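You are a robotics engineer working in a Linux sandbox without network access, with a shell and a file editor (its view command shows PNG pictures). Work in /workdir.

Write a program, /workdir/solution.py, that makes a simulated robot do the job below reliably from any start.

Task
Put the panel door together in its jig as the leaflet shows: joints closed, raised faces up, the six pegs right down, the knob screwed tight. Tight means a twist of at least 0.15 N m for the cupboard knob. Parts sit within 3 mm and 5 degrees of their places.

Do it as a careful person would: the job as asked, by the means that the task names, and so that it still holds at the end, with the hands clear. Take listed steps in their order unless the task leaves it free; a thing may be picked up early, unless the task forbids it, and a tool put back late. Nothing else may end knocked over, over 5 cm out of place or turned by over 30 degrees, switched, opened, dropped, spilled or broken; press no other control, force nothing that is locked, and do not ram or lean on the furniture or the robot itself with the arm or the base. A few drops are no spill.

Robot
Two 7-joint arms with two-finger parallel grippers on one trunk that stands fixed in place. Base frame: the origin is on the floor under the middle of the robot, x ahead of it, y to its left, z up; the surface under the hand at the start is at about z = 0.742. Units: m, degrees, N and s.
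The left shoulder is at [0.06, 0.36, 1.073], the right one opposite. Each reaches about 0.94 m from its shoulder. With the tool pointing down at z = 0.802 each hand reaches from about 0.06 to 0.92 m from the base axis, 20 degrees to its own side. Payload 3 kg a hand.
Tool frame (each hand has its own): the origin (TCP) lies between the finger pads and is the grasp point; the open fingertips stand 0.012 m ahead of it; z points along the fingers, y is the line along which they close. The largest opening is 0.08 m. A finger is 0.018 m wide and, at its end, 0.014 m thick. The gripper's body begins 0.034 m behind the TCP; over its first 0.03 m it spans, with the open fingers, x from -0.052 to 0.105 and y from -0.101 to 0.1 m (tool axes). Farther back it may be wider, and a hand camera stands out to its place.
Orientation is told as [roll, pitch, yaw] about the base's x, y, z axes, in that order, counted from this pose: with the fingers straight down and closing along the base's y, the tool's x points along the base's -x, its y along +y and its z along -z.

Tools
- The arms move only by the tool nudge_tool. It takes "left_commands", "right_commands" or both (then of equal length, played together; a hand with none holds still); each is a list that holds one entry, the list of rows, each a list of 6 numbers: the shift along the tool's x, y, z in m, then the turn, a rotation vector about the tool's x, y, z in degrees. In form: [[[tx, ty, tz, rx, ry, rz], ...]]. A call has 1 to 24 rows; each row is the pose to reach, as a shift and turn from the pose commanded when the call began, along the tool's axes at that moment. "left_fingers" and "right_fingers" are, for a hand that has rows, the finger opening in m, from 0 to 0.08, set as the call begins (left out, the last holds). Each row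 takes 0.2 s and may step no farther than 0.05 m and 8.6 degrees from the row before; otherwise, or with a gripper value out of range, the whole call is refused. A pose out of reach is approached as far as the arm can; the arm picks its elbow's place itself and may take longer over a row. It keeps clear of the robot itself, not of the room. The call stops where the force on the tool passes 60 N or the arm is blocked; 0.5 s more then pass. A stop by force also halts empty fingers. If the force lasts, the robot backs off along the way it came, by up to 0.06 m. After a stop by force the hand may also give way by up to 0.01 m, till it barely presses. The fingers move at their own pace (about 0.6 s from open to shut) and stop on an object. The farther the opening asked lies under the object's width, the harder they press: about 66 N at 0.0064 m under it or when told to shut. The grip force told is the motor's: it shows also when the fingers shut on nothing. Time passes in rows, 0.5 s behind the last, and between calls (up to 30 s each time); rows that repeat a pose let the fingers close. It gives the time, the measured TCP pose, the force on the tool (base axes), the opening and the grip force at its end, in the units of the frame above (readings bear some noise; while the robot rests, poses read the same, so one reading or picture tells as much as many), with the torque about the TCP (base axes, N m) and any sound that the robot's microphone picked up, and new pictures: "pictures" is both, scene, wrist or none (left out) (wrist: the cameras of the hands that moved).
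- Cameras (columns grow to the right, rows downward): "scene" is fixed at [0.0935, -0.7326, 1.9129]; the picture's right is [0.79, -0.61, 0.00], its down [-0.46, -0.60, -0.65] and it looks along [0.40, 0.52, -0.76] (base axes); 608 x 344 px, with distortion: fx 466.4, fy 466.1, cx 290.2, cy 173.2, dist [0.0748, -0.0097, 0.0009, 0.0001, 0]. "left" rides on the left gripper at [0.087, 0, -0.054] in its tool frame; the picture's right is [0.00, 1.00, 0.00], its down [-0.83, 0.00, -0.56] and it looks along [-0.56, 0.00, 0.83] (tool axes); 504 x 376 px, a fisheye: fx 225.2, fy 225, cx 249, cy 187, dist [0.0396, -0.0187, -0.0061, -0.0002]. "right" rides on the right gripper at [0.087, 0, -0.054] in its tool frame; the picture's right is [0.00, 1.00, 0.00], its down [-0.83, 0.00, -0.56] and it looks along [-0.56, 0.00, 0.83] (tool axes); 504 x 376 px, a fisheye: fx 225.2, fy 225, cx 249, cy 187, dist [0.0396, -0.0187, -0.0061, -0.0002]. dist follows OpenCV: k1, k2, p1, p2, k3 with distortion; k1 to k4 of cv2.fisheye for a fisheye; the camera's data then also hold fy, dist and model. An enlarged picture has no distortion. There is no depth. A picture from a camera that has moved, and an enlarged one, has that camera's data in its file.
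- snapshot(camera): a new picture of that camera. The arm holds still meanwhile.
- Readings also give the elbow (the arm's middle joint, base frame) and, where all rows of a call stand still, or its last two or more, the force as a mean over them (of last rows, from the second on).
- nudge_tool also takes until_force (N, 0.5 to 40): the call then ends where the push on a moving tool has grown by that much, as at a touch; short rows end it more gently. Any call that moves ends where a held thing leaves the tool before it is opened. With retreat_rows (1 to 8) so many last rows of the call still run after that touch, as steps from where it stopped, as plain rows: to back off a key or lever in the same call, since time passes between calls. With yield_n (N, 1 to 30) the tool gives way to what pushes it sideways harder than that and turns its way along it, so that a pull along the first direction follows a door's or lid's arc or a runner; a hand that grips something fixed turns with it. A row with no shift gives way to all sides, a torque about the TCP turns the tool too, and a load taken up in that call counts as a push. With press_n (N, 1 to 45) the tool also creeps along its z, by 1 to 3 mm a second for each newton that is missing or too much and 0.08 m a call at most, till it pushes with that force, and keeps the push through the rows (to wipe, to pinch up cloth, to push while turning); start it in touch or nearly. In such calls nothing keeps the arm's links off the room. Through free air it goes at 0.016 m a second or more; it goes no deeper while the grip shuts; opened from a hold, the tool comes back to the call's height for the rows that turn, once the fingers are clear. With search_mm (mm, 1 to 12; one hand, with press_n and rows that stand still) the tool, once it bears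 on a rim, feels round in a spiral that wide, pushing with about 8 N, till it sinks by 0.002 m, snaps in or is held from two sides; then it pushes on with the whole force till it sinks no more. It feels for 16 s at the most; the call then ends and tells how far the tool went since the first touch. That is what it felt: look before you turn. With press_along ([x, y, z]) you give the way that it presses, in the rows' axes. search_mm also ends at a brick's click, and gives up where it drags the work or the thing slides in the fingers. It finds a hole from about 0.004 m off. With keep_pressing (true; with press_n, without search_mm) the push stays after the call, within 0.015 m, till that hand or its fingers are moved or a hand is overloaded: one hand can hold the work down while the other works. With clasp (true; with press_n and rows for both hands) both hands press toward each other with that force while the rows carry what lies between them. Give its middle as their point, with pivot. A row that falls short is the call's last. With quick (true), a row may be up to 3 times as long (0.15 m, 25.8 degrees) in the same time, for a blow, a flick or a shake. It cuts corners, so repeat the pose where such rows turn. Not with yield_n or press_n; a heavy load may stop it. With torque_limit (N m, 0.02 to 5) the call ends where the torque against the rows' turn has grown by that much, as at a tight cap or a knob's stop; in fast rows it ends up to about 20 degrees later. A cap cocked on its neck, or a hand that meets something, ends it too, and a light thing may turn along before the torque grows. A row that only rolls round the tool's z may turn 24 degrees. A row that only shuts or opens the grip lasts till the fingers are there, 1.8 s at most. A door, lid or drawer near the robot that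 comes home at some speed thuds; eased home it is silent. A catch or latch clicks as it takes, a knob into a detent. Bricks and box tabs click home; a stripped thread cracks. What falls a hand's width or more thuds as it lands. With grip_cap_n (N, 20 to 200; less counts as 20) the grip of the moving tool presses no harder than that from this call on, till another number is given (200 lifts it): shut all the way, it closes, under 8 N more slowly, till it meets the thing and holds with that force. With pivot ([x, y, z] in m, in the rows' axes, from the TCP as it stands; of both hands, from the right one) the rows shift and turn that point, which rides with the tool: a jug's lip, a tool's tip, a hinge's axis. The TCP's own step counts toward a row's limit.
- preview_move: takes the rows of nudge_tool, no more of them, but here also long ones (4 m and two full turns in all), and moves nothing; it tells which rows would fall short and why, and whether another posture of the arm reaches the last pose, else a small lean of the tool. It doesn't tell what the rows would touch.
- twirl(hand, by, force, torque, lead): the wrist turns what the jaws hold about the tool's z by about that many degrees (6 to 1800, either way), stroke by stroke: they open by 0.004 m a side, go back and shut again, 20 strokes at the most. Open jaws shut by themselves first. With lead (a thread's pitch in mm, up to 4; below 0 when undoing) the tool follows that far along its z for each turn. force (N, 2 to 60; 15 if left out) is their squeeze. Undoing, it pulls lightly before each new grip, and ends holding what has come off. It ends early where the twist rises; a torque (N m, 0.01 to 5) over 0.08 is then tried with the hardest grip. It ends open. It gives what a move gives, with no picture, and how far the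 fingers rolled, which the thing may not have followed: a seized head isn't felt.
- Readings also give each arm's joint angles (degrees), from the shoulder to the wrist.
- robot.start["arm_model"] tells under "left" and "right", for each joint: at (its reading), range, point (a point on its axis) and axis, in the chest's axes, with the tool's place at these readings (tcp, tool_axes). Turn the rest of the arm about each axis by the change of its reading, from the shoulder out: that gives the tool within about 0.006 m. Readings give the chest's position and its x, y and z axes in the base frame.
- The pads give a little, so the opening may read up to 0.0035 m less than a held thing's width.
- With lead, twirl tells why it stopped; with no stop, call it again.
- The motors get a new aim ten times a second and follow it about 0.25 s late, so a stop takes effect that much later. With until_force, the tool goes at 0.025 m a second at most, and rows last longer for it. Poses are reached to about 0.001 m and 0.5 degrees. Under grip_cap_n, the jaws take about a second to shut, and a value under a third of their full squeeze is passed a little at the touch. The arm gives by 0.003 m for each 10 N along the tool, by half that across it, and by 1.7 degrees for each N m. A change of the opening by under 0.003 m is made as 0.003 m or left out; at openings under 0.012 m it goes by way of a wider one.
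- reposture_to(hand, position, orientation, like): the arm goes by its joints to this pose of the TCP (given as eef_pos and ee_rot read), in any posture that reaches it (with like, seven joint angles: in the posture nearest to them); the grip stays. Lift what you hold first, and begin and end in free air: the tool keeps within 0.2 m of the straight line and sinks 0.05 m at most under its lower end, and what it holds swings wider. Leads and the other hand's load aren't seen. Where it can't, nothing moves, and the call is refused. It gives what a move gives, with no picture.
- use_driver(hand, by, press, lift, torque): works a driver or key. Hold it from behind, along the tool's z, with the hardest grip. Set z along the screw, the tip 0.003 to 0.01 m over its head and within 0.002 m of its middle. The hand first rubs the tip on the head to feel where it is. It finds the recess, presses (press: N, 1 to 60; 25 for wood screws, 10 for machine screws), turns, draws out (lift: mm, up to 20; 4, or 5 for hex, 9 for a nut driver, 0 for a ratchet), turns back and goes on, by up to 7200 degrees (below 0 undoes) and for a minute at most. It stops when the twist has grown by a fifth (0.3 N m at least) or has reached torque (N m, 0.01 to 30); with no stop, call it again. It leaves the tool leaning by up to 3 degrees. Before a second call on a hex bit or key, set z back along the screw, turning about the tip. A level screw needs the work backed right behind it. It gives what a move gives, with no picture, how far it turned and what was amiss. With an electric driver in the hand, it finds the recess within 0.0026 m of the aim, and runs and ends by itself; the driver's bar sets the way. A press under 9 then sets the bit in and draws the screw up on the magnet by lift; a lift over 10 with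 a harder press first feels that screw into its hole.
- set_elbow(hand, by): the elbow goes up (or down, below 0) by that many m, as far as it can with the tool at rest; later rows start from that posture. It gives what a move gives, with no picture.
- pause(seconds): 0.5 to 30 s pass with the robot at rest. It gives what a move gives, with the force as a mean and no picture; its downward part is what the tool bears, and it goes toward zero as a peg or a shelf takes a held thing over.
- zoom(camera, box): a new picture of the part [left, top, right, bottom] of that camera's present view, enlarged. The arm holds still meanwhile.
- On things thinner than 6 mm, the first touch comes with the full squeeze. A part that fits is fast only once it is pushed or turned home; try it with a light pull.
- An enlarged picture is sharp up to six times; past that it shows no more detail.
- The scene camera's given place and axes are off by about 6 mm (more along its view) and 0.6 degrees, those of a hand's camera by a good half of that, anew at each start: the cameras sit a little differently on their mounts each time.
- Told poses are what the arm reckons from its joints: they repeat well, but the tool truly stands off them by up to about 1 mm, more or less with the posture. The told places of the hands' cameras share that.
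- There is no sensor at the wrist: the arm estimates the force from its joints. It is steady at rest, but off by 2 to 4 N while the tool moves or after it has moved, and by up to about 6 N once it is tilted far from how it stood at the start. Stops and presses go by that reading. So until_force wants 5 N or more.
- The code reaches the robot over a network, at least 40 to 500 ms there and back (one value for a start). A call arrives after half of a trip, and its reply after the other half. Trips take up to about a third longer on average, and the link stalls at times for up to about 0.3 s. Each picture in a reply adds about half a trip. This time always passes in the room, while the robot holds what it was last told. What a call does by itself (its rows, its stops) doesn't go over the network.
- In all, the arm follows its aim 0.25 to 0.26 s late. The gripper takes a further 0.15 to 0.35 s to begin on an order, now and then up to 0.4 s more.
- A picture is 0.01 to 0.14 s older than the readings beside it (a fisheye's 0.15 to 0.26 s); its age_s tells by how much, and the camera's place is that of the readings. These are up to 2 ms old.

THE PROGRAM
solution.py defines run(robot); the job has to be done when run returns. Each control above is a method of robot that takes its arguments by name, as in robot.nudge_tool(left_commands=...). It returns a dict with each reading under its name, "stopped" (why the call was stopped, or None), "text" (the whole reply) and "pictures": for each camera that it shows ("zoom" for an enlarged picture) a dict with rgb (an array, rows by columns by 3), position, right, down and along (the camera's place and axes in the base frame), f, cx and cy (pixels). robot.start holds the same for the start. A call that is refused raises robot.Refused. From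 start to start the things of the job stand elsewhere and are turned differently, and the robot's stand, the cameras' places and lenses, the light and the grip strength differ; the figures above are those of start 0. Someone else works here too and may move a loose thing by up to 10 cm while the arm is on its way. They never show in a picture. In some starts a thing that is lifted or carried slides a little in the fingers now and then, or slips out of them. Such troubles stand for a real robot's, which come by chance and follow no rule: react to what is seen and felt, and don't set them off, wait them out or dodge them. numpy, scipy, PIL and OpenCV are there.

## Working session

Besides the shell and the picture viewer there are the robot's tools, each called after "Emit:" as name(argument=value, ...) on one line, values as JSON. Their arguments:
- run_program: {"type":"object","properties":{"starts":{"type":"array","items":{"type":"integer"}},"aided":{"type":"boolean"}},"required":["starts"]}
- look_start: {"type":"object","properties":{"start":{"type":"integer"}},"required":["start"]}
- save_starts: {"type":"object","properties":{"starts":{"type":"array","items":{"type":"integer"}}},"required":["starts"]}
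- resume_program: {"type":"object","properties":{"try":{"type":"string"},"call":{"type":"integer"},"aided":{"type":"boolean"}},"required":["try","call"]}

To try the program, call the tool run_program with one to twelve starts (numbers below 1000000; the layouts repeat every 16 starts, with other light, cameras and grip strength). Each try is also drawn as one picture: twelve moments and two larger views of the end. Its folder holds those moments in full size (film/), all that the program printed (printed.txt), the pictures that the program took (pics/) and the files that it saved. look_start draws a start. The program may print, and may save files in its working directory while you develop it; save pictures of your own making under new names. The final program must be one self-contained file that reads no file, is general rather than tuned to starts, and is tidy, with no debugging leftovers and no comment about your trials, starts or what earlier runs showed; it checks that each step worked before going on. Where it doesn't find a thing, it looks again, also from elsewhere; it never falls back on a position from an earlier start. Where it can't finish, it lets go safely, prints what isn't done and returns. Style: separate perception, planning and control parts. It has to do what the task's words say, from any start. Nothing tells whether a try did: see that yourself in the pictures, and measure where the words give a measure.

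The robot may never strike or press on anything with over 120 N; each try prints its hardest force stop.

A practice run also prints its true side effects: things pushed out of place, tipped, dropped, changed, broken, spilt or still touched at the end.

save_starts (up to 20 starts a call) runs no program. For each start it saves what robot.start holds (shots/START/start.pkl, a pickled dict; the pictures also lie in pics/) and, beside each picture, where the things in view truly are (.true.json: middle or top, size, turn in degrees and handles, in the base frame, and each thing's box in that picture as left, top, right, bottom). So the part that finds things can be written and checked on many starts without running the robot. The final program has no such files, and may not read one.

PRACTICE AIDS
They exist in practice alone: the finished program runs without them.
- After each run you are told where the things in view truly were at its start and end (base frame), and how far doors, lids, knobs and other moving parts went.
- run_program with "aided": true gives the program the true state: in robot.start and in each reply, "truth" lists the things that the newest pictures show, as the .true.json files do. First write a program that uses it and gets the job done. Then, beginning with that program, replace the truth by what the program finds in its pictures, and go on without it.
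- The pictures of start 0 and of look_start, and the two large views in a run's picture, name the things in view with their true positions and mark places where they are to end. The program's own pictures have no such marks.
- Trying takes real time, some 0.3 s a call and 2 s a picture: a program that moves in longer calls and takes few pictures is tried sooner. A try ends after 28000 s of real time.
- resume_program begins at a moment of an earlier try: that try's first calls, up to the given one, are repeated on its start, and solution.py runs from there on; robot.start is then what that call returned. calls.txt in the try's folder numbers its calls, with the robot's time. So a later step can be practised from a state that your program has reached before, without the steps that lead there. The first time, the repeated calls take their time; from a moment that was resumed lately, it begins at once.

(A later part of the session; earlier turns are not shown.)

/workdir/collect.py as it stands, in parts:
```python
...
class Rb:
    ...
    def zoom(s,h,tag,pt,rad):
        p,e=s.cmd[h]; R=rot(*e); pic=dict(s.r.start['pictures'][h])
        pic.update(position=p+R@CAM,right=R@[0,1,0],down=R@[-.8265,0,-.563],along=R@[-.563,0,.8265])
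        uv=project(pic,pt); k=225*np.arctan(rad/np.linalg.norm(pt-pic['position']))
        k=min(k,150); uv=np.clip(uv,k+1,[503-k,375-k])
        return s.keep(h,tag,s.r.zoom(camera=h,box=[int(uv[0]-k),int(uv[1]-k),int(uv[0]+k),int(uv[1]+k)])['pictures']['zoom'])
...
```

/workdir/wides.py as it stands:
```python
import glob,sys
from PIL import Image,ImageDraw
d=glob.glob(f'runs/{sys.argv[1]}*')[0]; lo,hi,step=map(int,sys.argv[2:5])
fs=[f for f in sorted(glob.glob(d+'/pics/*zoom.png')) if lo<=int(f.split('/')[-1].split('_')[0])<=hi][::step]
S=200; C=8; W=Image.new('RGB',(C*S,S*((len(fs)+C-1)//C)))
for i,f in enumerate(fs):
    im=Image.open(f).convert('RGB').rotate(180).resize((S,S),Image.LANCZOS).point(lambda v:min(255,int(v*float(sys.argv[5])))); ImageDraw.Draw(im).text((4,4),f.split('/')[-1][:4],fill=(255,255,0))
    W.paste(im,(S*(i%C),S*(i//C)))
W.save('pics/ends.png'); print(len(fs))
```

Emit:
run_program(starts=[156,157,158,159,7012,7021,7023,7014,7010,7017,7011,7020])

```text
start 156: the program ran to its end; ended at 937 s after 461 calls; force stops 0; side effects: none; picture: runs/038_start156/film.png
truly, at the start (base frame, m): knob stile middle [0.505, -0.002, 0.768], turned -95.0 degrees; end rail middle [0.705, 0.536, 0.76], turned -80.0 degrees; lock rail middle [0.617, 0.389, 0.763], turned -93.0 degrees; end rail middle [0.598, 0.297, 0.763], turned -80.0 degrees; short raised panel middle [0.772, -0.152, 0.762], turned -82.0 degrees; short raised panel middle [0.65, -0.126, 0.762], turned 122.0 degrees; short muntin middle [0.667, 0.15, 0.763], turned -151.0 degrees; long raised panel middle [0.771, -0.371, 0.759], turned -170.0 degrees; long raised panel middle [0.719, -0.248, 0.762], turned 0.0 degrees; long muntin middle [0.67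, -0.009, 0.763], turned 7.0 degrees; drawbore peg middle [0.751, 0.428, 0.775], turned -93.0 degrees; drawbore peg middle [0.749, 0.386, 0.775], turned -93.0 degrees; drawbore peg middle [0.72, 0.265, 0.773], turned 102.0 degrees; drawbore peg middle [0.79, 0.45, 0.773], turned -164.0 degrees; drawbore peg middle [0.791, 0.384, 0.775], turned -93.0 degrees; drawbore peg middle [0.789, 0.342, 0.775], turned -93.0 degrees
truly, at the end (base frame, m): knob stile middle [0.505, -0.002, 0.768], turned -95.0 degrees; end rail middle [0.703, -0.046, 0.763], turned 88.0 degrees; lock rail middle [0.71, 0.105, 0.763], turned -93.0 degrees; end rail middle [0.715, 0.214, 0.763], turned -93.0 degrees; short raised panel middle [0.676, 0.164, 0.762], turned -92.0 degrees; short raised panel middle [0.749, 0.16, 0.762], turned 87.0 degrees; short muntin middle [0.712, 0.162, 0.763], turned -93.0 degrees; long raised panel middle [0.774, -0.378, 0.757], turned 179.0 degrees; long raised panel middle [0.742, 0.025, 0.762], turned 87.0 degrees; long muntin middle [0.706, 0.028, 0.763], turned 87.0 degrees; drawbore peg middle [0.751, 0.428, 0.775], turned -93.0 degrees; drawbore peg middle [0.749, 0.386, 0.775], turned -93.0 degrees; drawbore peg middle [0.747, 0.344, 0.775], turned 99.0 degrees; drawbore peg middle [0.79, 0.45, 0.773], turned -164.0 degrees; drawbore peg middle [0.791, 0.384, 0.775], turned -93.0 degrees; drawbore peg middle [0.789, 0.342, 0.775], turned -93.0 degrees
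Setback: the long panel slipped out of the fingers.
Setback: the long panel cannot be got at.
Setback: the long panel cannot be got at.
Setback: the long panel cannot be got at.
Setback: the long panel cannot be got at.
Setback: the long panel cannot be got at.
Setback: the long panel cannot be got at.
Setback: the long panel cannot be got at.
Stopped because the long panel cannot be got at. Parts not fitted: 1 x long panel, 1 x knob stile, 6 x peg, 1 x knob

start 157: the program ran to its end; ended at 1613 s after 1011 calls; force stops 0; side effects: none; picture: runs/038_start157/film.png
truly, at the start (base frame, m): knob stile middle [0.478, 0.061, 0.774], turned -93.0 degrees; end rail middle [0.773, 0.512, 0.765], turned 91.0 degrees; lock rail middle [0.589, 0.395, 0.769], turned 180.0 degrees; end rail middle [0.665, -0.028, 0.769], turned 11.0 degrees; short raised panel middle [0.713, -0.179, 0.768], turned -93.0 degrees; short raised panel middle [0.623, -0.174, 0.768], turned -93.0 degrees; short muntin middle [0.549, 0.031, 0.769], turned 66.0 degrees; long raised panel middle [0.757, -0.316, 0.768], turned 130.0 degrees; long raised panel middle [0.607, -0.358, 0.768], turned 69.0 degrees; long muntin middle [0.502, -0.316, 0.769], turned 78.0 degrees; drawbore peg middle [0.719, 0.395, 0.781], turned -93.0 degrees; drawbore peg middle [0.717, 0.353, 0.781], turned -93.0 degrees; drawbore peg middle [0.734, 0.275, 0.779], turned -69.0 degrees; drawbore peg middle [0.766, 0.438, 0.779], turned 38.0 degrees; drawbore peg middle [0.759, 0.35, 0.781], turned -93.0 degrees; drawbore peg middle [0.757, 0.309, 0.781], turned -93.0 degrees
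truly, at the end (base frame, m): knob stile middle [0.6, 0.055, 0.774], turned -93.0 degrees; end rail middle [0.682, 0.181, 0.769], turned -93.0 degrees; lock rail middle [0.676, 0.071, 0.769], turned -93.0 degrees; end rail middle [0.669, -0.079, 0.769], turned 87.0 degrees; short raised panel middle [0.644, 0.129, 0.768], turned -92.0 degrees; short raised panel middle [0.715, 0.126, 0.768], turned -93.0 degrees; short muntin middle [0.68, 0.128, 0.769], turned 87.0 degrees; long raised panel middle [0.637, -0.005, 0.768], turned 87.0 degrees; long raised panel middle [0.708, -0.008, 0.768], turned 87.0 degrees; long muntin middle [0.673, -0.006, 0.769], turned 87.0 degrees; drawbore peg middle [0.602, 0.074, 0.779], turned -104.0 degrees; drawbore peg middle [0.595, -0.076, 0.779], turned -104.0 degrees; drawbore peg middle [0.742, -0.083, 0.779], turned -80.0 degrees; drawbore peg middle [0.608, 0.184, 0.779], turned 30.0 degrees; drawbore peg middle [0.756, 0.177, 0.779], turned -104.0 degrees; drawbore peg middle [0.75, 0.067, 0.779], turned -84.0 degrees
Setback: no end rail is in sight.
Setback: no end rail is in sight.
Setback: no end rail is in sight.
Setback: no end rail is in sight.
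Setback: no end rail is in sight.
The door is together.

start 158: the program ran to its end; ended at 1054 s after 555 calls; force stops 0; side effects: none; picture: runs/038_start158/film.png
truly, at the start (base frame, m): knob stile middle [0.398, 0.117, 0.773], turned -97.0 degrees; end rail middle [0.468, 0.397, 0.768], turned 4.0 degrees; lock rail middle [0.572, 0.534, 0.768], turned -91.0 degrees; end rail middle [0.558, 0.236, 0.768], turned -91.0 degrees; short raised panel middle [0.617, -0.138, 0.767], turned -97.0 degrees; short raised panel middle [0.544, -0.015, 0.767], turned -61.0 degrees; short muntin middle [0.499, -0.136, 0.768], turned 106.0 degrees; long raised panel middle [0.602, -0.271, 0.767], turned -97.0 degrees; long raised panel middle [0.512, -0.261, 0.767], turned -97.0 degrees; long muntin middle [0.374, -0.169, 0.768], turned -109.0 degrees; drawbore peg middle [0.628, 0.446, 0.778], turned 61.0 degrees; drawbore peg middle [0.656, 0.392, 0.78], turned -97.0 degrees; drawbore peg middle [0.612, 0.341, 0.778], turned 71.0 degrees; drawbore peg middle [0.717, 0.499, 0.778], turned -78.0 degrees; drawbore peg middle [0.698, 0.387, 0.78], turned -97.0 degrees; drawbore peg middle [0.693, 0.345, 0.78], turned -97.0 degrees
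truly, at the end (base frame, m): knob stile middle [0.519, 0.103, 0.773], turned -97.0 degrees; end rail middle [0.58, -0.035, 0.768], turned 83.0 degrees; lock rail middle [0.597, 0.114, 0.768], turned -97.0 degrees; end rail middle [0.61, 0.223, 0.768], turned -97.0 degrees; short raised panel middle [0.64, 0.166, 0.767], turned -97.0 degrees; short raised panel middle [0.569, 0.175, 0.767], turned -97.0 degrees; short muntin middle [0.604, 0.171, 0.768], turned 83.0 degrees; long raised panel middle [0.553, 0.043, 0.767], turned -97.0 degrees; long raised panel middle [0.624, 0.034, 0.767], turned -97.0 degrees; long muntin middle [0.588, 0.038, 0.768], turned -97.0 degrees; drawbore peg middle [0.523, 0.123, 0.778], turned 50.0 degrees; drawbore peg middle [0.506, -0.026, 0.778], turned -108.0 degrees; drawbore peg middle [0.653, -0.044, 0.778], turned 72.0 degrees; drawbore peg middle [0.536, 0.232, 0.778], turned -85.0 degrees; drawbore peg middle [0.683, 0.214, 0.778], turned -104.0 degrees; drawbore peg middle [0.671, 0.105, 0.778], turned -103.0 degrees
Setback: the fingers did not close on the end rail.
The door is together.

start 159: the program ran to its end; ended at 2398 s after 1174 calls; force stops 1, the hardest at 918 N; side effects: none; picture: runs/038_start159/film.png
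truly, at the start (base frame, m): knob stile middle [0.498, 0.094, 0.765], turned -86.0 degrees; end rail middle [0.559, 0.179, 0.76], turned -4.0 degrees; lock rail middle [0.479, 0.513, 0.76], turned 162.0 degrees; end rail middle [0.633, 0.348, 0.76], turned -8.0 degrees; short raised panel middle [0.761, -0.115, 0.759], turned -86.0 degrees; short raised panel middle [0.666, -0.092, 0.759], turned -33.0 degrees; short muntin middle [0.518, -0.185, 0.76], turned -177.0 degrees; long raised panel middle [0.841, -0.267, 0.759], turned 127.0 degrees; long raised panel middle [0.681, -0.256, 0.759], turned -86.0 degrees; long muntin middle [0.606, -0.296, 0.76], turned -87.0 degrees; drawbore peg middle [0.696, 0.454, 0.772], turned -86.0 degrees; drawbore peg middle [0.699, 0.412, 0.772], turned -86.0 degrees; drawbore peg middle [0.712, 0.334, 0.77], turned 127.0 degrees; drawbore peg middle [0.746, 0.538, 0.77], turned -135.0 degrees; drawbore peg middle [0.834, 0.424, 0.743], turned 99.0 degrees; drawbore peg middle [0.744, 0.374, 0.772], turned -86.0 degrees
truly, at the end (base frame, m): knob stile middle [0.621, 0.103, 0.765], turned -86.0 degrees; end rail middle [0.688, 0.237, 0.76], turned -86.0 degrees; lock rail middle [0.696, 0.127, 0.76], turned 94.0 degrees; end rail middle [0.706, -0.022, 0.76], turned 94.0 degrees; short raised panel middle [0.657, 0.182, 0.759], turned -86.0 degrees; short raised panel middle [0.728, 0.187, 0.759], turned 94.0 degrees; short muntin middle [0.692, 0.184, 0.76], turned -86.0 degrees; long raised panel middle [0.666, 0.048, 0.759], turned 94.0 degrees; long raised panel middle [0.737, 0.053, 0.759], turned -86.0 degrees; long muntin middle [0.702, 0.05, 0.76], turned -86.0 degrees; drawbore peg middle [0.763, 0.242,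 0.77], turned -75.0 degrees; drawbore peg middle [0.77, 0.132, 0.77], turned -78.0 degrees; drawbore peg middle [0.78, -0.018, 0.77], turned 127.0 degrees; drawbore peg middle [0.733, 0.537, 0.755], turned -92.0 degrees; drawbore peg middle [0.834, 0.424, 0.743], turned 99.0 degrees; cupboard knob middle [0.521, -0.098, 0.765], turned -110.0 degrees
Setback: the fingers did not close on the peg.
Setback: the peg cannot be got at.
Setback: the peg was not where it had been.
Setback: the peg cannot be got at.
Setback: the peg was not where it had been.
Setback: the fingers did not close on the peg.
Setback: the peg cannot be got at.
Setback: the peg was not where it had been.
Setback: the peg cannot be got at.
Stopped because the peg cannot be got at. Parts not fitted: 3 x peg, 1 x knob

start 7012: the program ran to its end; ended at 1065 s after 629 calls; force stops 0; side effects: none; picture: runs/038_start7012/film.png
truly, at the start (base frame, m): knob stile middle [0.405, 0.166, 0.768], turned -84.0 degrees; end rail middle [0.521, 0.604, 0.763], turned 76.0 degrees; lock rail middle [0.458, 0.402, 0.763], turned 98.0 degrees; end rail middle [0.53, 0.262, 0.763], turned 167.0 degrees; short raised panel middle [0.676, -0.033, 0.762], turned -84.0 degrees; short raised panel middle [0.609, -0.119, 0.762], turned -90.0 degrees; short muntin middle [0.491, 0.083, 0.763], turned 34.0 degrees; long raised panel middle [0.691, -0.166, 0.762], turned -84.0 degrees; long raised panel middle [0.605, -0.27, 0.76], turned -68.0 degrees; long muntin middle [0.445, -0.174, 0.763], turned -74.0 degrees; drawbore peg middle [0.589, 0.534, 0.775], turned -84.0 degrees; drawbore peg middle [0.594, 0.492, 0.775], turned -84.0 degrees; drawbore peg middle [0.595, 0.332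, 0.773], turned 69.0 degrees; drawbore peg middle [0.631, 0.538, 0.775], turned -84.0 degrees; drawbore peg middle [0.636, 0.497, 0.775], turned -84.0 degrees; drawbore peg middle [0.65, 0.382, 0.773], turned -87.0 degrees
truly, at the end (base frame, m): knob stile middle [0.526, 0.18, 0.768], turned -84.0 degrees; end rail middle [0.616, 0.059, 0.763], turned 96.0 degrees; lock rail middle [0.599, 0.208, 0.763], turned 96.0 degrees; end rail middle [0.587, 0.317, 0.763], turned -84.0 degrees; short raised panel middle [0.628, 0.269, 0.762], turned -84.0 degrees; short raised panel middle [0.557, 0.261, 0.762], turned -84.0 degrees; short muntin middle [0.593, 0.265, 0.763], turned -84.0 degrees; long raised panel middle [0.642, 0.135, 0.762], turned -84.0 degrees; long raised panel middle [0.572, 0.128, 0.762], turned -84.0 degrees; long muntin middle [0.607, 0.132, 0.763], turned -84.0 degrees; drawbore peg middle [0.525, 0.2, 0.773], turned -72.0 degrees; drawbore peg middle [0.542, 0.051, 0.773], turned -72.0 degrees; drawbore peg middle [0.672, 0.216, 0.773], turned 87.0 degrees; drawbore peg middle [0.513, 0.31, 0.773], turned -72.0 degrees; drawbore peg middle [0.66, 0.325, 0.773], turned -73.0 degrees; drawbore peg middle [0.689, 0.067, 0.773], turned -72.0 degrees
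Setback: the short muntin was not where it had been.
The door is together.

start 7021: the program ran to its end; ended at 1105 s after 632 calls; force stops 1, the hardest at 60 N; side effects: none; picture: runs/038_start7021/film.png
truly, at the start (base frame, m): knob stile middle [0.478, 0.061, 0.774], turned -93.0 degrees; end rail middle [0.773, 0.517, 0.765], turned 93.0 degrees; lock rail middle [0.589, 0.395, 0.769], turned 180.0 degrees; end rail middle [0.665, -0.028, 0.769], turned 11.0 degrees; short raised panel middle [0.713, -0.179, 0.768], turned -93.0 degrees; short raised panel middle [0.623, -0.175, 0.768], turned -93.0 degrees; short muntin middle [0.549, 0.031, 0.769], turned 66.0 degrees; long raised panel middle [0.757, -0.317, 0.768], turned 130.0 degrees; long raised panel middle [0.607, -0.358, 0.768], turned 69.0 degrees; long muntin middle [0.502, -0.316, 0.769], turned 78.0 degrees; drawbore peg middle [0.72, 0.394, 0.781], turned -93.0 degrees; drawbore peg middle [0.717, 0.352, 0.781], turned -93.0 degrees; drawbore peg middle [0.734, 0.274, 0.779], turned -69.0 degrees; drawbore peg middle [0.766, 0.438, 0.779], turned 38.0 degrees; drawbore peg middle [0.759, 0.35, 0.781], turned -93.0 degrees; drawbore peg middle [0.757, 0.308, 0.781], turned -93.0 degrees
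truly, at the end (base frame, m): knob stile middle [0.6, 0.056, 0.774], turned -93.0 degrees; end rail middle [0.682, 0.181, 0.769], turned -93.0 degrees; lock rail middle [0.676, 0.071, 0.769], turned -93.0 degrees; end rail middle [0.669, -0.078, 0.769], turned 87.0 degrees; short raised panel middle [0.644, 0.13, 0.768], turned -93.0 degrees; short raised panel middle [0.715, 0.126, 0.768], turned -93.0 degrees; short muntin middle [0.68, 0.128, 0.769], turned 87.0 degrees; long raised panel middle [0.636, -0.004, 0.768], turned 87.0 degrees; long raised panel middle [0.708, -0.008, 0.768], turned 87.0 degrees; long muntin middle [0.672, -0.006, 0.769], turned 87.0 degrees; drawbore peg middle [0.602, 0.075, 0.779], turned -104.0 degrees; drawbore peg middle [0.594, -0.074, 0.779], turned -82.0 degrees; drawbore peg middle [0.742, -0.083, 0.779], turned -82.0 degrees; drawbore peg middle [0.608, 0.185, 0.779], turned 30.0 degrees; drawbore peg middle [0.756, 0.177, 0.779], turned -96.0 degrees; drawbore peg middle [0.75, 0.067, 0.779], turned -95.0 degrees
Setback: the end rail slipped out of the fingers.
Setback: the long muntin slipped out of the fingers.
Setback: the peg slipped out of the fingers.
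The door is together.

start 7023: the program ran to its end; ended at 1261 s after 674 calls; force stops 0; side effects: none; picture: runs/038_start7023/film.png
truly, at the start (base frame, m): knob stile middle [0.498, 0.094, 0.765], turned -86.0 degrees; end rail middle [0.559, 0.179, 0.76], turned -4.0 degrees; lock rail middle [0.479, 0.513, 0.76], turned 162.0 degrees; end rail middle [0.633, 0.349, 0.76], turned -8.0 degrees; short raised panel middle [0.761, -0.115, 0.759], turned -86.0 degrees; short raised panel middle [0.666, -0.092, 0.759], turned -33.0 degrees; short muntin middle [0.518, -0.185, 0.76], turned -177.0 degrees; long raised panel middle [0.841, -0.267, 0.759], turned 127.0 degrees; long raised panel middle [0.681, -0.256, 0.759], turned -86.0 degrees; long muntin middle [0.606, -0.296, 0.76], turned -87.0 degrees; drawbore peg middle [0.696, 0.454, 0.772], turned -86.0 degrees; drawbore peg middle [0.699, 0.413, 0.772], turned -86.0 degrees; drawbore peg middle [0.712, 0.334, 0.77], turned 127.0 degrees; drawbore peg middle [0.746, 0.538, 0.77], turned -135.0 degrees; drawbore peg middle [0.835, 0.42, 0.743], turned 93.0 degrees; drawbore peg middle [0.744, 0.374, 0.772], turned -86.0 degrees
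truly, at the end (base frame, m): knob stile middle [0.619, 0.103, 0.765], turned -86.0 degrees; end rail middle [0.685, 0.238, 0.76], turned -86.0 degrees; lock rail middle [0.693, 0.128, 0.76], turned 94.0 degrees; end rail middle [0.704, -0.021, 0.76], turned 94.0 degrees; short raised panel middle [0.654, 0.182, 0.759], turned -86.0 degrees; short raised panel middle [0.725, 0.187, 0.759], turned 94.0 degrees; short muntin middle [0.69, 0.185, 0.76], turned -86.0 degrees; long raised panel middle [0.663, 0.048, 0.759], turned 94.0 degrees; long raised panel middle [0.735, 0.054, 0.759], turned -86.0 degrees; long muntin middle [0.699, 0.051, 0.76], turned -86.0 degrees; drawbore peg middle [0.63, -0.027, 0.77], turned -75.0 degrees; drawbore peg middle [0.759, 0.244, 0.77], turned -75.0 degrees; drawbore peg middle [0.778, -0.016, 0.77], turned 151.0 degrees; drawbore peg middle [0.619, 0.123, 0.77], turned -119.0 degrees; drawbore peg middle [0.611, 0.233, 0.77], turned -142.0 degrees; drawbore peg middle [0.767, 0.134, 0.77], turned -78.0 degrees
Setback: the end rail slipped out of the fingers.
Setback: the fingers met something behind the short muntin.
Setback: the short panel slipped out of the fingers.
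The door is together.

start 7014: the program ran to its end; ended at 1180 s after 658 calls; force stops 1, the hardest at 60 N; side effects: none; picture: runs/038_start7014/film.png
truly, at the start (base frame, m): knob stile middle [0.385, 0.073, 0.758], turned 95.0 degrees; end rail middle [0.478, 0.559, 0.753], turned -83.0 degrees; lock rail middle [0.476, 0.483, 0.753], turned 88.0 degrees; end rail middle [0.429, 0.366, 0.753], turned -91.0 degrees; short raised panel middle [0.643, -0.092, 0.752], turned -87.0 degrees; short raised panel middle [0.542, -0.099, 0.752], turned -114.0 degrees; short muntin middle [0.521, 0.039, 0.753], turned 80.0 degrees; long raised panel middle [0.698, -0.212, 0.752], turned 23.0 degrees; long raised panel middle [0.543, -0.279, 0.752], turned -107.0 degrees; long muntin middle [0.424, -0.238, 0.753], turned -87.0 degrees; drawbore peg middle [0.593, 0.479, 0.765], turned -87.0 degrees; drawbore peg middle [0.595, 0.437, 0.765], turned -87.0 degrees; drawbore peg middle [0.578, 0.372, 0.763], turned -91.0 degrees; drawbore peg middle [0.614, 0.581, 0.751], turned -99.0 degrees; drawbore peg middle [0.637, 0.439, 0.765], turned -87.0 degrees; drawbore peg middle [0.639, 0.397, 0.765], turned -87.0 degrees
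truly, at the end (base frame, m): knob stile middle [0.507, 0.129, 0.758], turned -87.0 degrees; end rail middle [0.589, 0.003, 0.753], turned 93.0 degrees; lock rail middle [0.582, 0.153, 0.753], turned 93.0 degrees; end rail middle [0.577, 0.263, 0.753], turned -87.0 degrees; short raised panel middle [0.543, 0.208, 0.752], turned -87.0 degrees; short raised panel middle [0.614, 0.211, 0.752], turned -87.0 degrees; short muntin middle [0.579, 0.209, 0.753], turned 93.0 degrees; long raised panel middle [0.549, 0.074, 0.752], turned 93.0 degrees; long raised panel middle [0.62, 0.077, 0.752], turned -87.0 degrees; long muntin middle [0.585, 0.075, 0.753], turned -87.0 degrees; drawbore peg middle [0.508, 0.149, 0.763], turned -76.0 degrees; drawbore peg middle [0.515, -0.001, 0.763], turned -98.0 degrees; drawbore peg middle [0.663, 0.007, 0.763], turned -88.0 degrees; drawbore peg middle [0.503, 0.259, 0.763], turned -99.0 degrees; drawbore peg middle [0.65, 0.266, 0.763], turned -77.0 degrees; drawbore peg middle [0.656, 0.156, 0.763], turned -80.0 degrees
Setback: the fingers did not close on the lock rail.
Setback: the knob stile did not go home.
Setback: the knob stile was not where it had been.
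Setback: the knob stile did not go home.
The door is together.

start 7010: the program ran to its end; ended at 1101 s after 640 calls; force stops 0; side effects: none; picture: runs/038_start7010/film.png
truly, at the start (base frame, m): knob stile middle [0.523, 0.207, 0.77], turned -83.0 degrees; end rail middle [0.527, 0.659, 0.763], turned 58.0 degrees; lock rail middle [0.539, 0.504, 0.765], turned -90.0 degrees; end rail middle [0.635, 0.396, 0.765], turned 105.0 degrees; short raised panel middle [0.795, 0.01, 0.764], turned -83.0 degrees; short raised panel middle [0.69, 0.109, 0.764], turned 116.0 degrees; short muntin middle [0.647, 0.271, 0.765], turned -113.0 degrees; long raised panel middle [0.861, -0.08, 0.764], turned 21.0 degrees; long raised panel middle [0.721, -0.134, 0.764], turned -83.0 degrees; long muntin middle [0.694, -0.037, 0.765], turned -166.0 degrees; drawbore peg middle [0.705, 0.576, 0.777], turned -83.0 degrees; drawbore peg middle [0.71, 0.534, 0.777], turned -83.0 degrees; drawbore peg middle [0.74, 0.46, 0.775], turned -107.0 degrees; drawbore peg middle [0.737, 0.668, 0.775], turned 130.0 degrees; drawbore peg middle [0.752, 0.539, 0.777], turned -83.0 degrees; drawbore peg middle [0.757, 0.498, 0.777], turned -83.0 degrees
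truly, at the end (base frame, m): knob stile middle [0.644, 0.222, 0.77], turned -83.0 degrees; end rail middle [0.734, 0.102, 0.765], turned 97.0 degrees; lock rail middle [0.717, 0.251, 0.765], turned -83.0 degrees; end rail middle [0.704, 0.36, 0.765], turned -83.0 degrees; short raised panel middle [0.746, 0.312, 0.764], turned -83.0 degrees; short raised panel middle [0.675, 0.304, 0.764], turned 97.0 degrees; short muntin middle [0.711, 0.308, 0.765], turned -84.0 degrees; long raised panel middle [0.691, 0.17, 0.764], turned 96.0 degrees; long raised panel middle [0.762, 0.179, 0.764], turned -83.0 degrees; long muntin middle [0.726, 0.175, 0.765], turned -83.0 degrees; drawbore peg middle [0.643, 0.242, 0.775], turned -72.0 degrees; drawbore peg middle [0.661, 0.093, 0.775], turned -72.0 degrees; drawbore peg middle [0.808, 0.11, 0.775], turned -95.0 degrees; drawbore peg middle [0.63, 0.351, 0.775], turned 153.0 degrees; drawbore peg middle [0.777, 0.368, 0.775], turned -75.0 degrees; drawbore peg middle [0.79, 0.259, 0.775], turned -76.0 degrees
Setback: the fingers met something beside the end rail.
Setback: the long muntin met something as it was set down.
Setback: the peg slipped out of the fingers.
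The door is together.

start 7017: the program ran to its end; ended at 2436 s after 1274 calls; force stops 0; side effects: none; picture: runs/038_start7017/film.png
truly, at the start (base frame, m): knob stile middle [0.535, -0.022, 0.768], turned 136.0 degrees; end rail middle [0.539, 0.391, 0.763], turned 80.0 degrees; lock rail middle [0.531, 0.278, 0.763], turned -91.0 degrees; end rail middle [0.572, 0.171, 0.763], turned 110.0 degrees; short raised panel middle [0.68, -0.252, 0.762], turned -91.0 degrees; short raised panel middle [0.59, -0.251, 0.762], turned -91.0 degrees; short muntin middle [0.469, -0.321, 0.763], turned -7.0 degrees; long raised panel middle [0.738, -0.427, 0.762], turned 48.0 degrees; long raised panel middle [0.588, -0.385, 0.762], turned -91.0 degrees; long muntin middle [0.447, -0.464, 0.762], turned -132.0 degrees; drawbore peg middle [0.657, 0.363, 0.773], turned 81.0 degrees; drawbore peg middle [0.663, 0.28, 0.775], turned -91.0 degrees; drawbore peg middle [0.663, 0.238, 0.775], turned -91.0 degrees; drawbore peg middle [0.725, 0.38, 0.773], turned 37.0 degrees; drawbore peg middle [0.705, 0.279, 0.775], turned -91.0 degrees; drawbore peg middle [0.705, 0.237, 0.775], turned -91.0 degrees
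truly, at the end (base frame, m): knob stile middle [0.554, -0.023, 0.768], turned -90.0 degrees; end rail middle [0.63, -0.153, 0.763], turned 90.0 degrees; lock rail middle [0.631, -0.003, 0.763], turned -90.0 degrees; end rail middle [0.631, 0.107, 0.763], turned -90.0 degrees; short raised panel middle [0.596, 0.054, 0.762], turned -90.0 degrees; short raised panel middle [0.667, 0.053, 0.762], turned -90.0 degrees; short muntin middle [0.631, 0.054, 0.763], turned 90.0 degrees; long raised panel middle [0.595, -0.08, 0.762], turned 90.0 degrees; long raised panel middle [0.666, -0.08, 0.762], turned -90.0 degrees; long muntin middle [0.631, -0.081, 0.763], turned -90.0 degrees; drawbore peg middle [0.556, -0.153, 0.773], turned 79.0 degrees; drawbore peg middle [0.731, 0.244, 0.768], turned -88.0 degrees; drawbore peg middle [0.705, -0.004, 0.773], turned -101.0 degrees; drawbore peg middle [0.556, -0.003, 0.773], turned 33.0 degrees; drawbore peg middle [0.706, 0.106, 0.773], turned -79.0 degrees; drawbore peg middle [0.704, -0.154, 0.773], turned -93.0 degrees
Setback: a peg does not go right down.
Setback: the peg was not where it had been.
Setback: a peg does not go right down.
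Setback: the peg was not where it had been.
Setback: a peg does not go right down.
Setback: a peg does not go right down.
Setback: the peg cannot be got at.
Setback: the peg cannot be got at.
Setback: the peg was not where it had been.
Setback: the peg cannot be got at.
Setback: the peg cannot be got at.
Setback: the peg cannot be got at.
Setback: the peg cannot be got at.
Setback: the peg cannot be got at.
Stopped because the peg cannot be got at. Parts not fitted: 1 x peg, 1 x knob

start 7011: the program ran to its end; ended at 1099 s after 588 calls; force stops 0; side effects: none; picture: runs/038_start7011/film.png
truly, at the start (base frame, m): knob stile middle [0.564, 0.082, 0.766], turned -91.0 degrees; end rail middle [0.663, 0.407, 0.761], turned 67.0 degrees; lock rail middle [0.618, 0.292, 0.761], turned -85.0 degrees; end rail middle [0.736, 0.11, 0.761], turned 150.0 degrees; short raised panel middle [0.806, -0.151, 0.76], turned -91.0 degrees; short raised panel middle [0.665, -0.161, 0.76], turned 148.0 degrees; short muntin middle [0.75, -0.045, 0.761], turned 177.0 degrees; long raised panel middle [0.859, -0.351, 0.76], turned 130.0 degrees; long raised panel middle [0.714, -0.283, 0.76], turned -91.0 degrees; long muntin middle [0.572, -0.212, 0.761], turned -79.0 degrees; drawbore peg middle [0.769, 0.427, 0.771], turned 11.0 degrees; drawbore peg middle [0.794, 0.38, 0.773], turned -91.0 degrees; drawbore peg middle [0.793, 0.338, 0.773], turned -91.0 degrees; drawbore peg middle [0.816, 0.468, 0.771], turned -35.0 degrees; drawbore peg middle [0.871, 0.364, 0.771], turned 102.0 degrees; drawbore peg middle [0.835, 0.338, 0.773], turned -91.0 degrees
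truly, at the end (base frame, m): knob stile middle [0.686, 0.079, 0.766], turned -91.0 degrees; end rail middle [0.759, -0.052, 0.761], turned 89.0 degrees; lock rail middle [0.762, 0.098, 0.761], turned -91.0 degrees; end rail middle [0.764, 0.208, 0.761], turned -91.0 degrees; short raised panel middle [0.728, 0.156, 0.76], turned -91.0 degrees; short raised panel middle [0.799, 0.154, 0.76], turned 89.0 degrees; short muntin middle [0.764, 0.155, 0.761], turned -91.0 degrees; long raised panel middle [0.724, 0.021, 0.76], turned 89.0 degrees; long raised panel middle [0.796, 0.02, 0.76], turned -91.0 degrees; long muntin middle [0.76, 0.021, 0.761], turned -91.0 degrees; drawbore peg middle [0.688, 0.099, 0.771], turned 10.0 degrees; drawbore peg middle [0.685, -0.051, 0.771], turned -102.0 degrees; drawbore peg middle [0.835, 0.096, 0.771], turned -95.0 degrees; drawbore peg middle [0.69, 0.209, 0.771], turned -35.0 degrees; drawbore peg middle [0.838, 0.206, 0.771], turned 100.0 degrees; drawbore peg middle [0.832, -0.053, 0.771], turned -148.0 degrees
The door is together.

start 7020: the program ran to its end; ended at 1132 s after 574 calls; force stops 0; side effects: none; picture: runs/038_start7020/film.png
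truly, at the start (base frame, m): knob stile middle [0.505, -0.002, 0.768], turned -95.0 degrees; end rail middle [0.705, 0.536, 0.76], turned -80.0 degrees; lock rail middle [0.617, 0.389, 0.763], turned -93.0 degrees; end rail middle [0.598, 0.297, 0.763], turned -80.0 degrees; short raised panel middle [0.772, -0.152, 0.762], turned -82.0 degrees; short raised panel middle [0.65, -0.126, 0.762], turned 122.0 degrees; short muntin middle [0.667, 0.15, 0.763], turned -151.0 degrees; long raised panel middle [0.771, -0.371, 0.759], turned -170.0 degrees; long raised panel middle [0.719, -0.248, 0.762], turned 0.0 degrees; long muntin middle [0.67, -0.009, 0.763], turned 7.0 degrees; drawbore peg middle [0.751, 0.428, 0.775], turned -93.0 degrees; drawbore peg middle [0.749, 0.386, 0.775], turned -93.0 degrees; drawbore peg middle [0.72, 0.265, 0.773], turned 102.0 degrees; drawbore peg middle [0.79, 0.45, 0.773], turned -164.0 degrees; drawbore peg middle [0.791, 0.384, 0.775], turned -93.0 degrees; drawbore peg middle [0.789, 0.342, 0.775], turned -93.0 degrees
truly, at the end (base frame, m): knob stile middle [0.633, 0.088, 0.768], turned -93.0 degrees; end rail middle [0.703, -0.045, 0.763], turned 87.0 degrees; lock rail middle [0.71, 0.105, 0.763], turned -93.0 degrees; end rail middle [0.715, 0.214, 0.763], turned -93.0 degrees; short raised panel middle [0.677, 0.163, 0.762], turned -92.0 degrees; short raised panel middle [0.749, 0.16, 0.762], turned 87.0 degrees; short muntin middle [0.713, 0.162, 0.763], turned -93.0 degrees; long raised panel middle [0.671, 0.03, 0.762], turned -92.0 degrees; long raised panel middle [0.742, 0.026, 0.762], turned 88.0 degrees; long muntin middle [0.707, 0.028, 0.763], turned 88.0 degrees; drawbore peg middle [0.636, 0.108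, 0.773], turned -103.0 degrees; drawbore peg middle [0.629, -0.042, 0.773], turned -104.0 degrees; drawbore peg middle [0.784, 0.102, 0.773], turned 99.0 degrees; drawbore peg middle [0.641, 0.218, 0.773], turned -172.0 degrees; drawbore peg middle [0.789, 0.211, 0.773], turned -96.0 degrees; drawbore peg middle [0.776, -0.048, 0.773], turned -126.0 degrees
The door is together.
```

```bash
cd /workdir; cp solution.py final_038.py; ls runs/038_start159/pics | tail -2; ls runs/038_start159/pics/*zoom.png | wc -l; python - <<'EOF'
import re
L=[l.split() for l in open('/workdir/runs/038_start159/calls.txt')]
s=''
for l in L[330:]:
    c={'nudge_tool':'n','snapshot':'S','zoom':'','set_elbow':'e','pause':'','reposture_to':'R','twirl':'T'}[l[3]]
    s+=(f' {l[0]}:' if c=='S' else '')+c
print(s[:1500])
EOF
python wides.py 038_start159 385 560 1 1.2
```

```text
999_right.json
999_right.png
294
ennnne 339:Snnnnnnn 348:Sn 351:Snnnnnnnnn 362:Snnnnnnnnn 373:Snen 379:Snnnnn 386:Snnnnnnnnnnn 399:Snnnnnenn 410:Sn 413:Sn 416:Sn 419:Sn 422:Sn 425:Sn 428:Sn 431:Sn 434:Sn 437:Snn 441:Sn 444:Sn 447:Sn 450:Sn 453:Sn 456:Sn 459:Sn 462:Sn 465:Sn 468:Sn 471:Sn 474:Snen 480:Sn 483:Sn 486:Sn 489:Sn 492:Sn 495:Sn 498:Snnnnn 505:Snnnnnnnnnnn 518:Snnnnn 525:Snnnnnnnnnnnnn 540:Sn 543:Sn 546:Sn 549:Sn 552:Sn 555:Sn 558:Sn 561:Sn 564:Sn 567:Snn 571:Sn 574:Sn 577:Sn 580:Sn 583:Sn 586:Sn 589:Sn 592:Sn 595:Sn 598:Sn 601:Sn 604:Snn 608:Sn 611:Sn 614:Sn 617:Sn 620:Sn 623:Snn 627:Snn 631:Sn 634:Sn 637:Sn 640:Sn 643:Sn 646:Sn 649:Sn 652:Sn 655:Sn 658:Snn 662:Sn 665:Sn 668:Sn 671:Sn 674:Sn 677:Sn 680:Sn 683:Sn 686:Sn 689:Sn 692:Sn 695:Snn 699:Sn 702:Sn 705:Sn 708:Sn 711:Sn 714:Snnn 719:Sn 722:Sn 725:Sn 728:Sn 731:Sn 734:Sn 737:Sn 740:Sn 743:Sn 746:Snn 750:Sn 753:Sn 756:Sn 759:Sn 762:Sn 765:Sn 768:Sn 771:Sn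 774:Sn 777:Sn 780:Sn 783:Snn 787:Sn 790:Sn 793:Sn 796:Sn 799:Sn 802:Sn 805:Sn 808:Sn 811:Sn 814:Sn 817:Sn 820:Sn 823:Sn 826:Sn 829:Sn 832:Sn 835:Snn 839:Sn 842:Sn 845:Sn 848:Sn 851:Sn 854:Sn 857:Sn 860:Sn 863:Sn 866:Sn 869:Sn 872:Snn 876:Sn 879:Sn 882:Sn 885:Sn 888:Sn 891:Snn 895:Snnnnnn 903:Sn 906:Sn 909:Sn 912:Sn 915:Sn 918:Sn 921:Sne 926:Sn 929:Sn 932:Snn 936:Sn 939:Sn 942:Sn 945:Sn 948:Sn 951:Sn 954:Sn 957:Sn 960:Sn 963:Sn 966:Sn 969:Snn 973:Sn 976:Sn 979:Sn 982:Sn 985:Sn 988:Snn 992:Sn 995:Sn 998:Sn 1001:Sn 1004:Sn 1007:Sn 1010:Sn 1013:Sn 1016:Sn 1019:Snn 1023:Sn 1026:Sn 1029:Sn 1032:Sn 10
38
```

View /workdir/pics/ends.png

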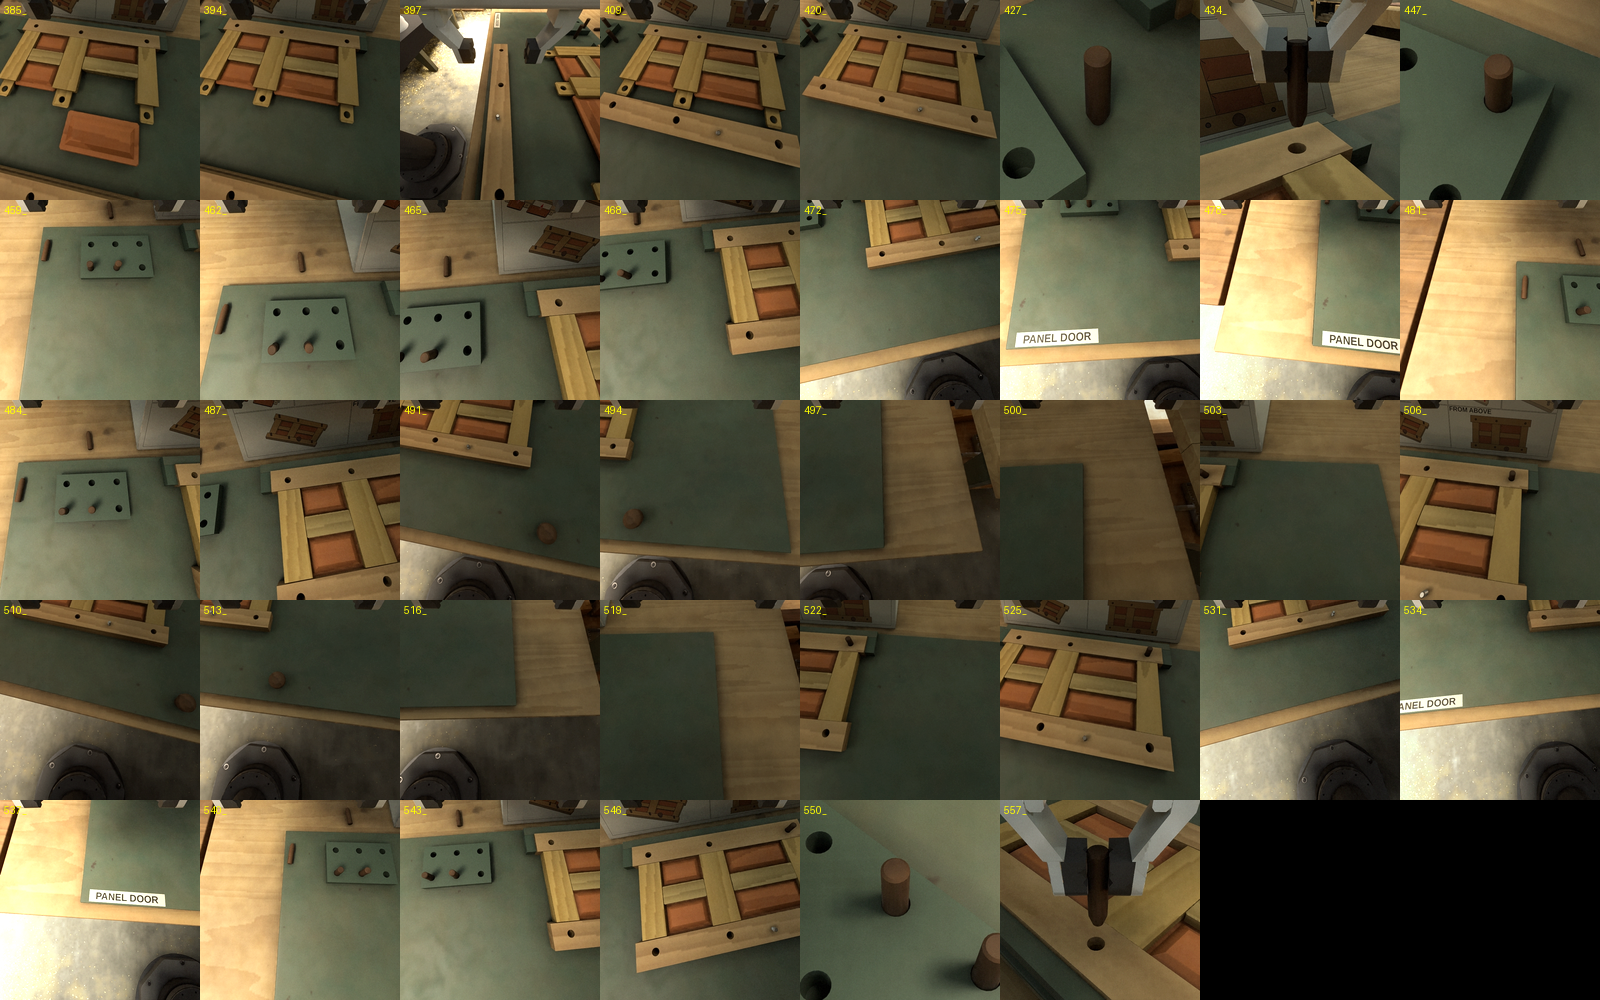

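```bash
cd /workdir && sed -n 397,409p runs/038_start159/calls.txt | tr '\n' ';'; cat > solution.py <<'EOF'
import numpy as np
def show(r):
    print({k:r[k] for k in ('left_eef_pos','left_ee_rot','left_wrist_force','left_gripper_width','left_finger_force')}, r.get('stopped'))
def run(robot):
    show(robot.start)
    robot.zoom(camera='left',box=[190,60,310,180])
    r=robot.nudge_tool(left_commands=[[[0]*6]*2],left_fingers=0.0); show(r)
    robot.zoom(camera='left',box=[190,60,310,180])
EOF
```

```text
397 739.3 s nudge_tool;398 743.6 s nudge_tool;399 743.9 s snapshot;400 744.3 s zoom;401 745.7 s nudge_tool;402 747.5 s nudge_tool;403 748.8 s nudge_tool;404 749.9 s nudge_tool;405 751.5 s nudge_tool;406 752.9 s set_elbow;407 754.2 s pause;408 755.4 s nudge_tool;409 758.2 s nudge_tool;
```

Emit:
resume_program(try="038_start159", call=402)

```text
start 159: the program ran to its end; ended at 750 s after 3 calls; force stops 0; side effects: door peg6 is still touched; picture: runs/039_start159/film.png
truly, at the start (base frame, m): knob stile middle [0.498, 0.094, 0.765], turned -86.0 degrees; end rail middle [0.559, 0.179, 0.76], turned -4.0 degrees; lock rail middle [0.479, 0.513, 0.76], turned 162.0 degrees; end rail middle [0.633, 0.348, 0.76], turned -8.0 degrees; short raised panel middle [0.761, -0.115, 0.759], turned -86.0 degrees; short raised panel middle [0.666, -0.092, 0.759], turned -33.0 degrees; short muntin middle [0.518, -0.185, 0.76], turned -177.0 degrees; long raised panel middle [0.841, -0.267, 0.759], turned 127.0 degrees; long raised panel middle [0.681, -0.256, 0.759], turned -86.0 degrees; long muntin middle [0.606, -0.296, 0.76], turned -87.0 degrees; drawbore peg middle [0.696, 0.454, 0.772], turned -86.0 degrees; drawbore peg middle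 [0.699, 0.412, 0.772], turned -86.0 degrees; drawbore peg middle [0.712, 0.334, 0.77], turned 127.0 degrees; drawbore peg middle [0.746, 0.538, 0.77], turned -135.0 degrees; drawbore peg middle [0.834, 0.424, 0.743], turned 99.0 degrees; drawbore peg middle [0.744, 0.374, 0.772], turned -86.0 degrees
truly, at the end (base frame, m): knob stile middle [0.619, 0.103, 0.765], turned -86.0 degrees; end rail middle [0.686, 0.238, 0.76], turned -86.0 degrees; lock rail middle [0.694, 0.128, 0.76], turned 94.0 degrees; end rail middle [0.704, -0.021, 0.76], turned 94.0 degrees; short raised panel middle [0.654, 0.183, 0.759], turned -86.0 degrees; short raised panel middle [0.725, 0.188, 0.759], turned 94.0 degrees; short muntin middle [0.69, 0.185, 0.76], turned -86.0 degrees; long raised panel middle [0.664, 0.048, 0.759], turned 94.0 degrees; long raised panel middle [0.735, 0.054, 0.759], turned -86.0 degrees; long muntin middle [0.7, 0.051, 0.76], turned -86.0 degrees; drawbore peg middle [0.697, 0.454, 0.772], turned -86.0 degrees; drawbore peg middle [0.7, 0.412, 0.772], turned -86.0 degrees; drawbore peg middle [0.778, -0.016, 0.77], turned 128.0 degrees; drawbore peg middle [0.747, 0.538, 0.77], turned -135.0 degrees; drawbore peg middle [0.834, 0.424, 0.743], turned 99.0 degrees; drawbore peg middle [0.744, 0.374, 0.772], turned -88.0 degrees
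{'left_eef_pos': [0.7449, 0.3745, 0.7868], 'left_ee_rot': [-0.1, -0.1, 30.2], 'left_wrist_force': [-0.3, -0.3, 0.0], 'left_gripper_width': 0.0241, 'left_finger_force': 0.0} None
{'left_eef_pos': [0.7454, 0.3746, 0.788], 'left_ee_rot': [-0.2, -0.2, 30.3], 'left_wrist_force': [1.8, 0.8, 1.5], 'left_gripper_width': 0.009, 'left_finger_force': 54.4} None
```

```bash
cd /workdir && cat > last.py <<'EOF'
import glob,sys
from PIL import Image
d=sorted(glob.glob('runs/*'))[-1]; fs=sorted(glob.glob(d+'/pics/*zoom.png'),key=lambda f:int(f.split('/')[-1].split('_')[0]))[-int(sys.argv[1]):]
S=int(sys.argv[2]) if len(sys.argv)>2 else 400; W=Image.new('RGB',(S*len(fs),S))
for i,f in enumerate(fs): W.paste(Image.open(f).convert('RGB').rotate(180).resize((S,S)).point(lambda v:min(255,int(v*1.6))),(S*i,0))
W.save('pics/ends.png'); print(fs)
EOF
python last.py 2
```

```text
['runs/039_start159/pics/451_zoom.png', 'runs/039_start159/pics/454_zoom.png']
```

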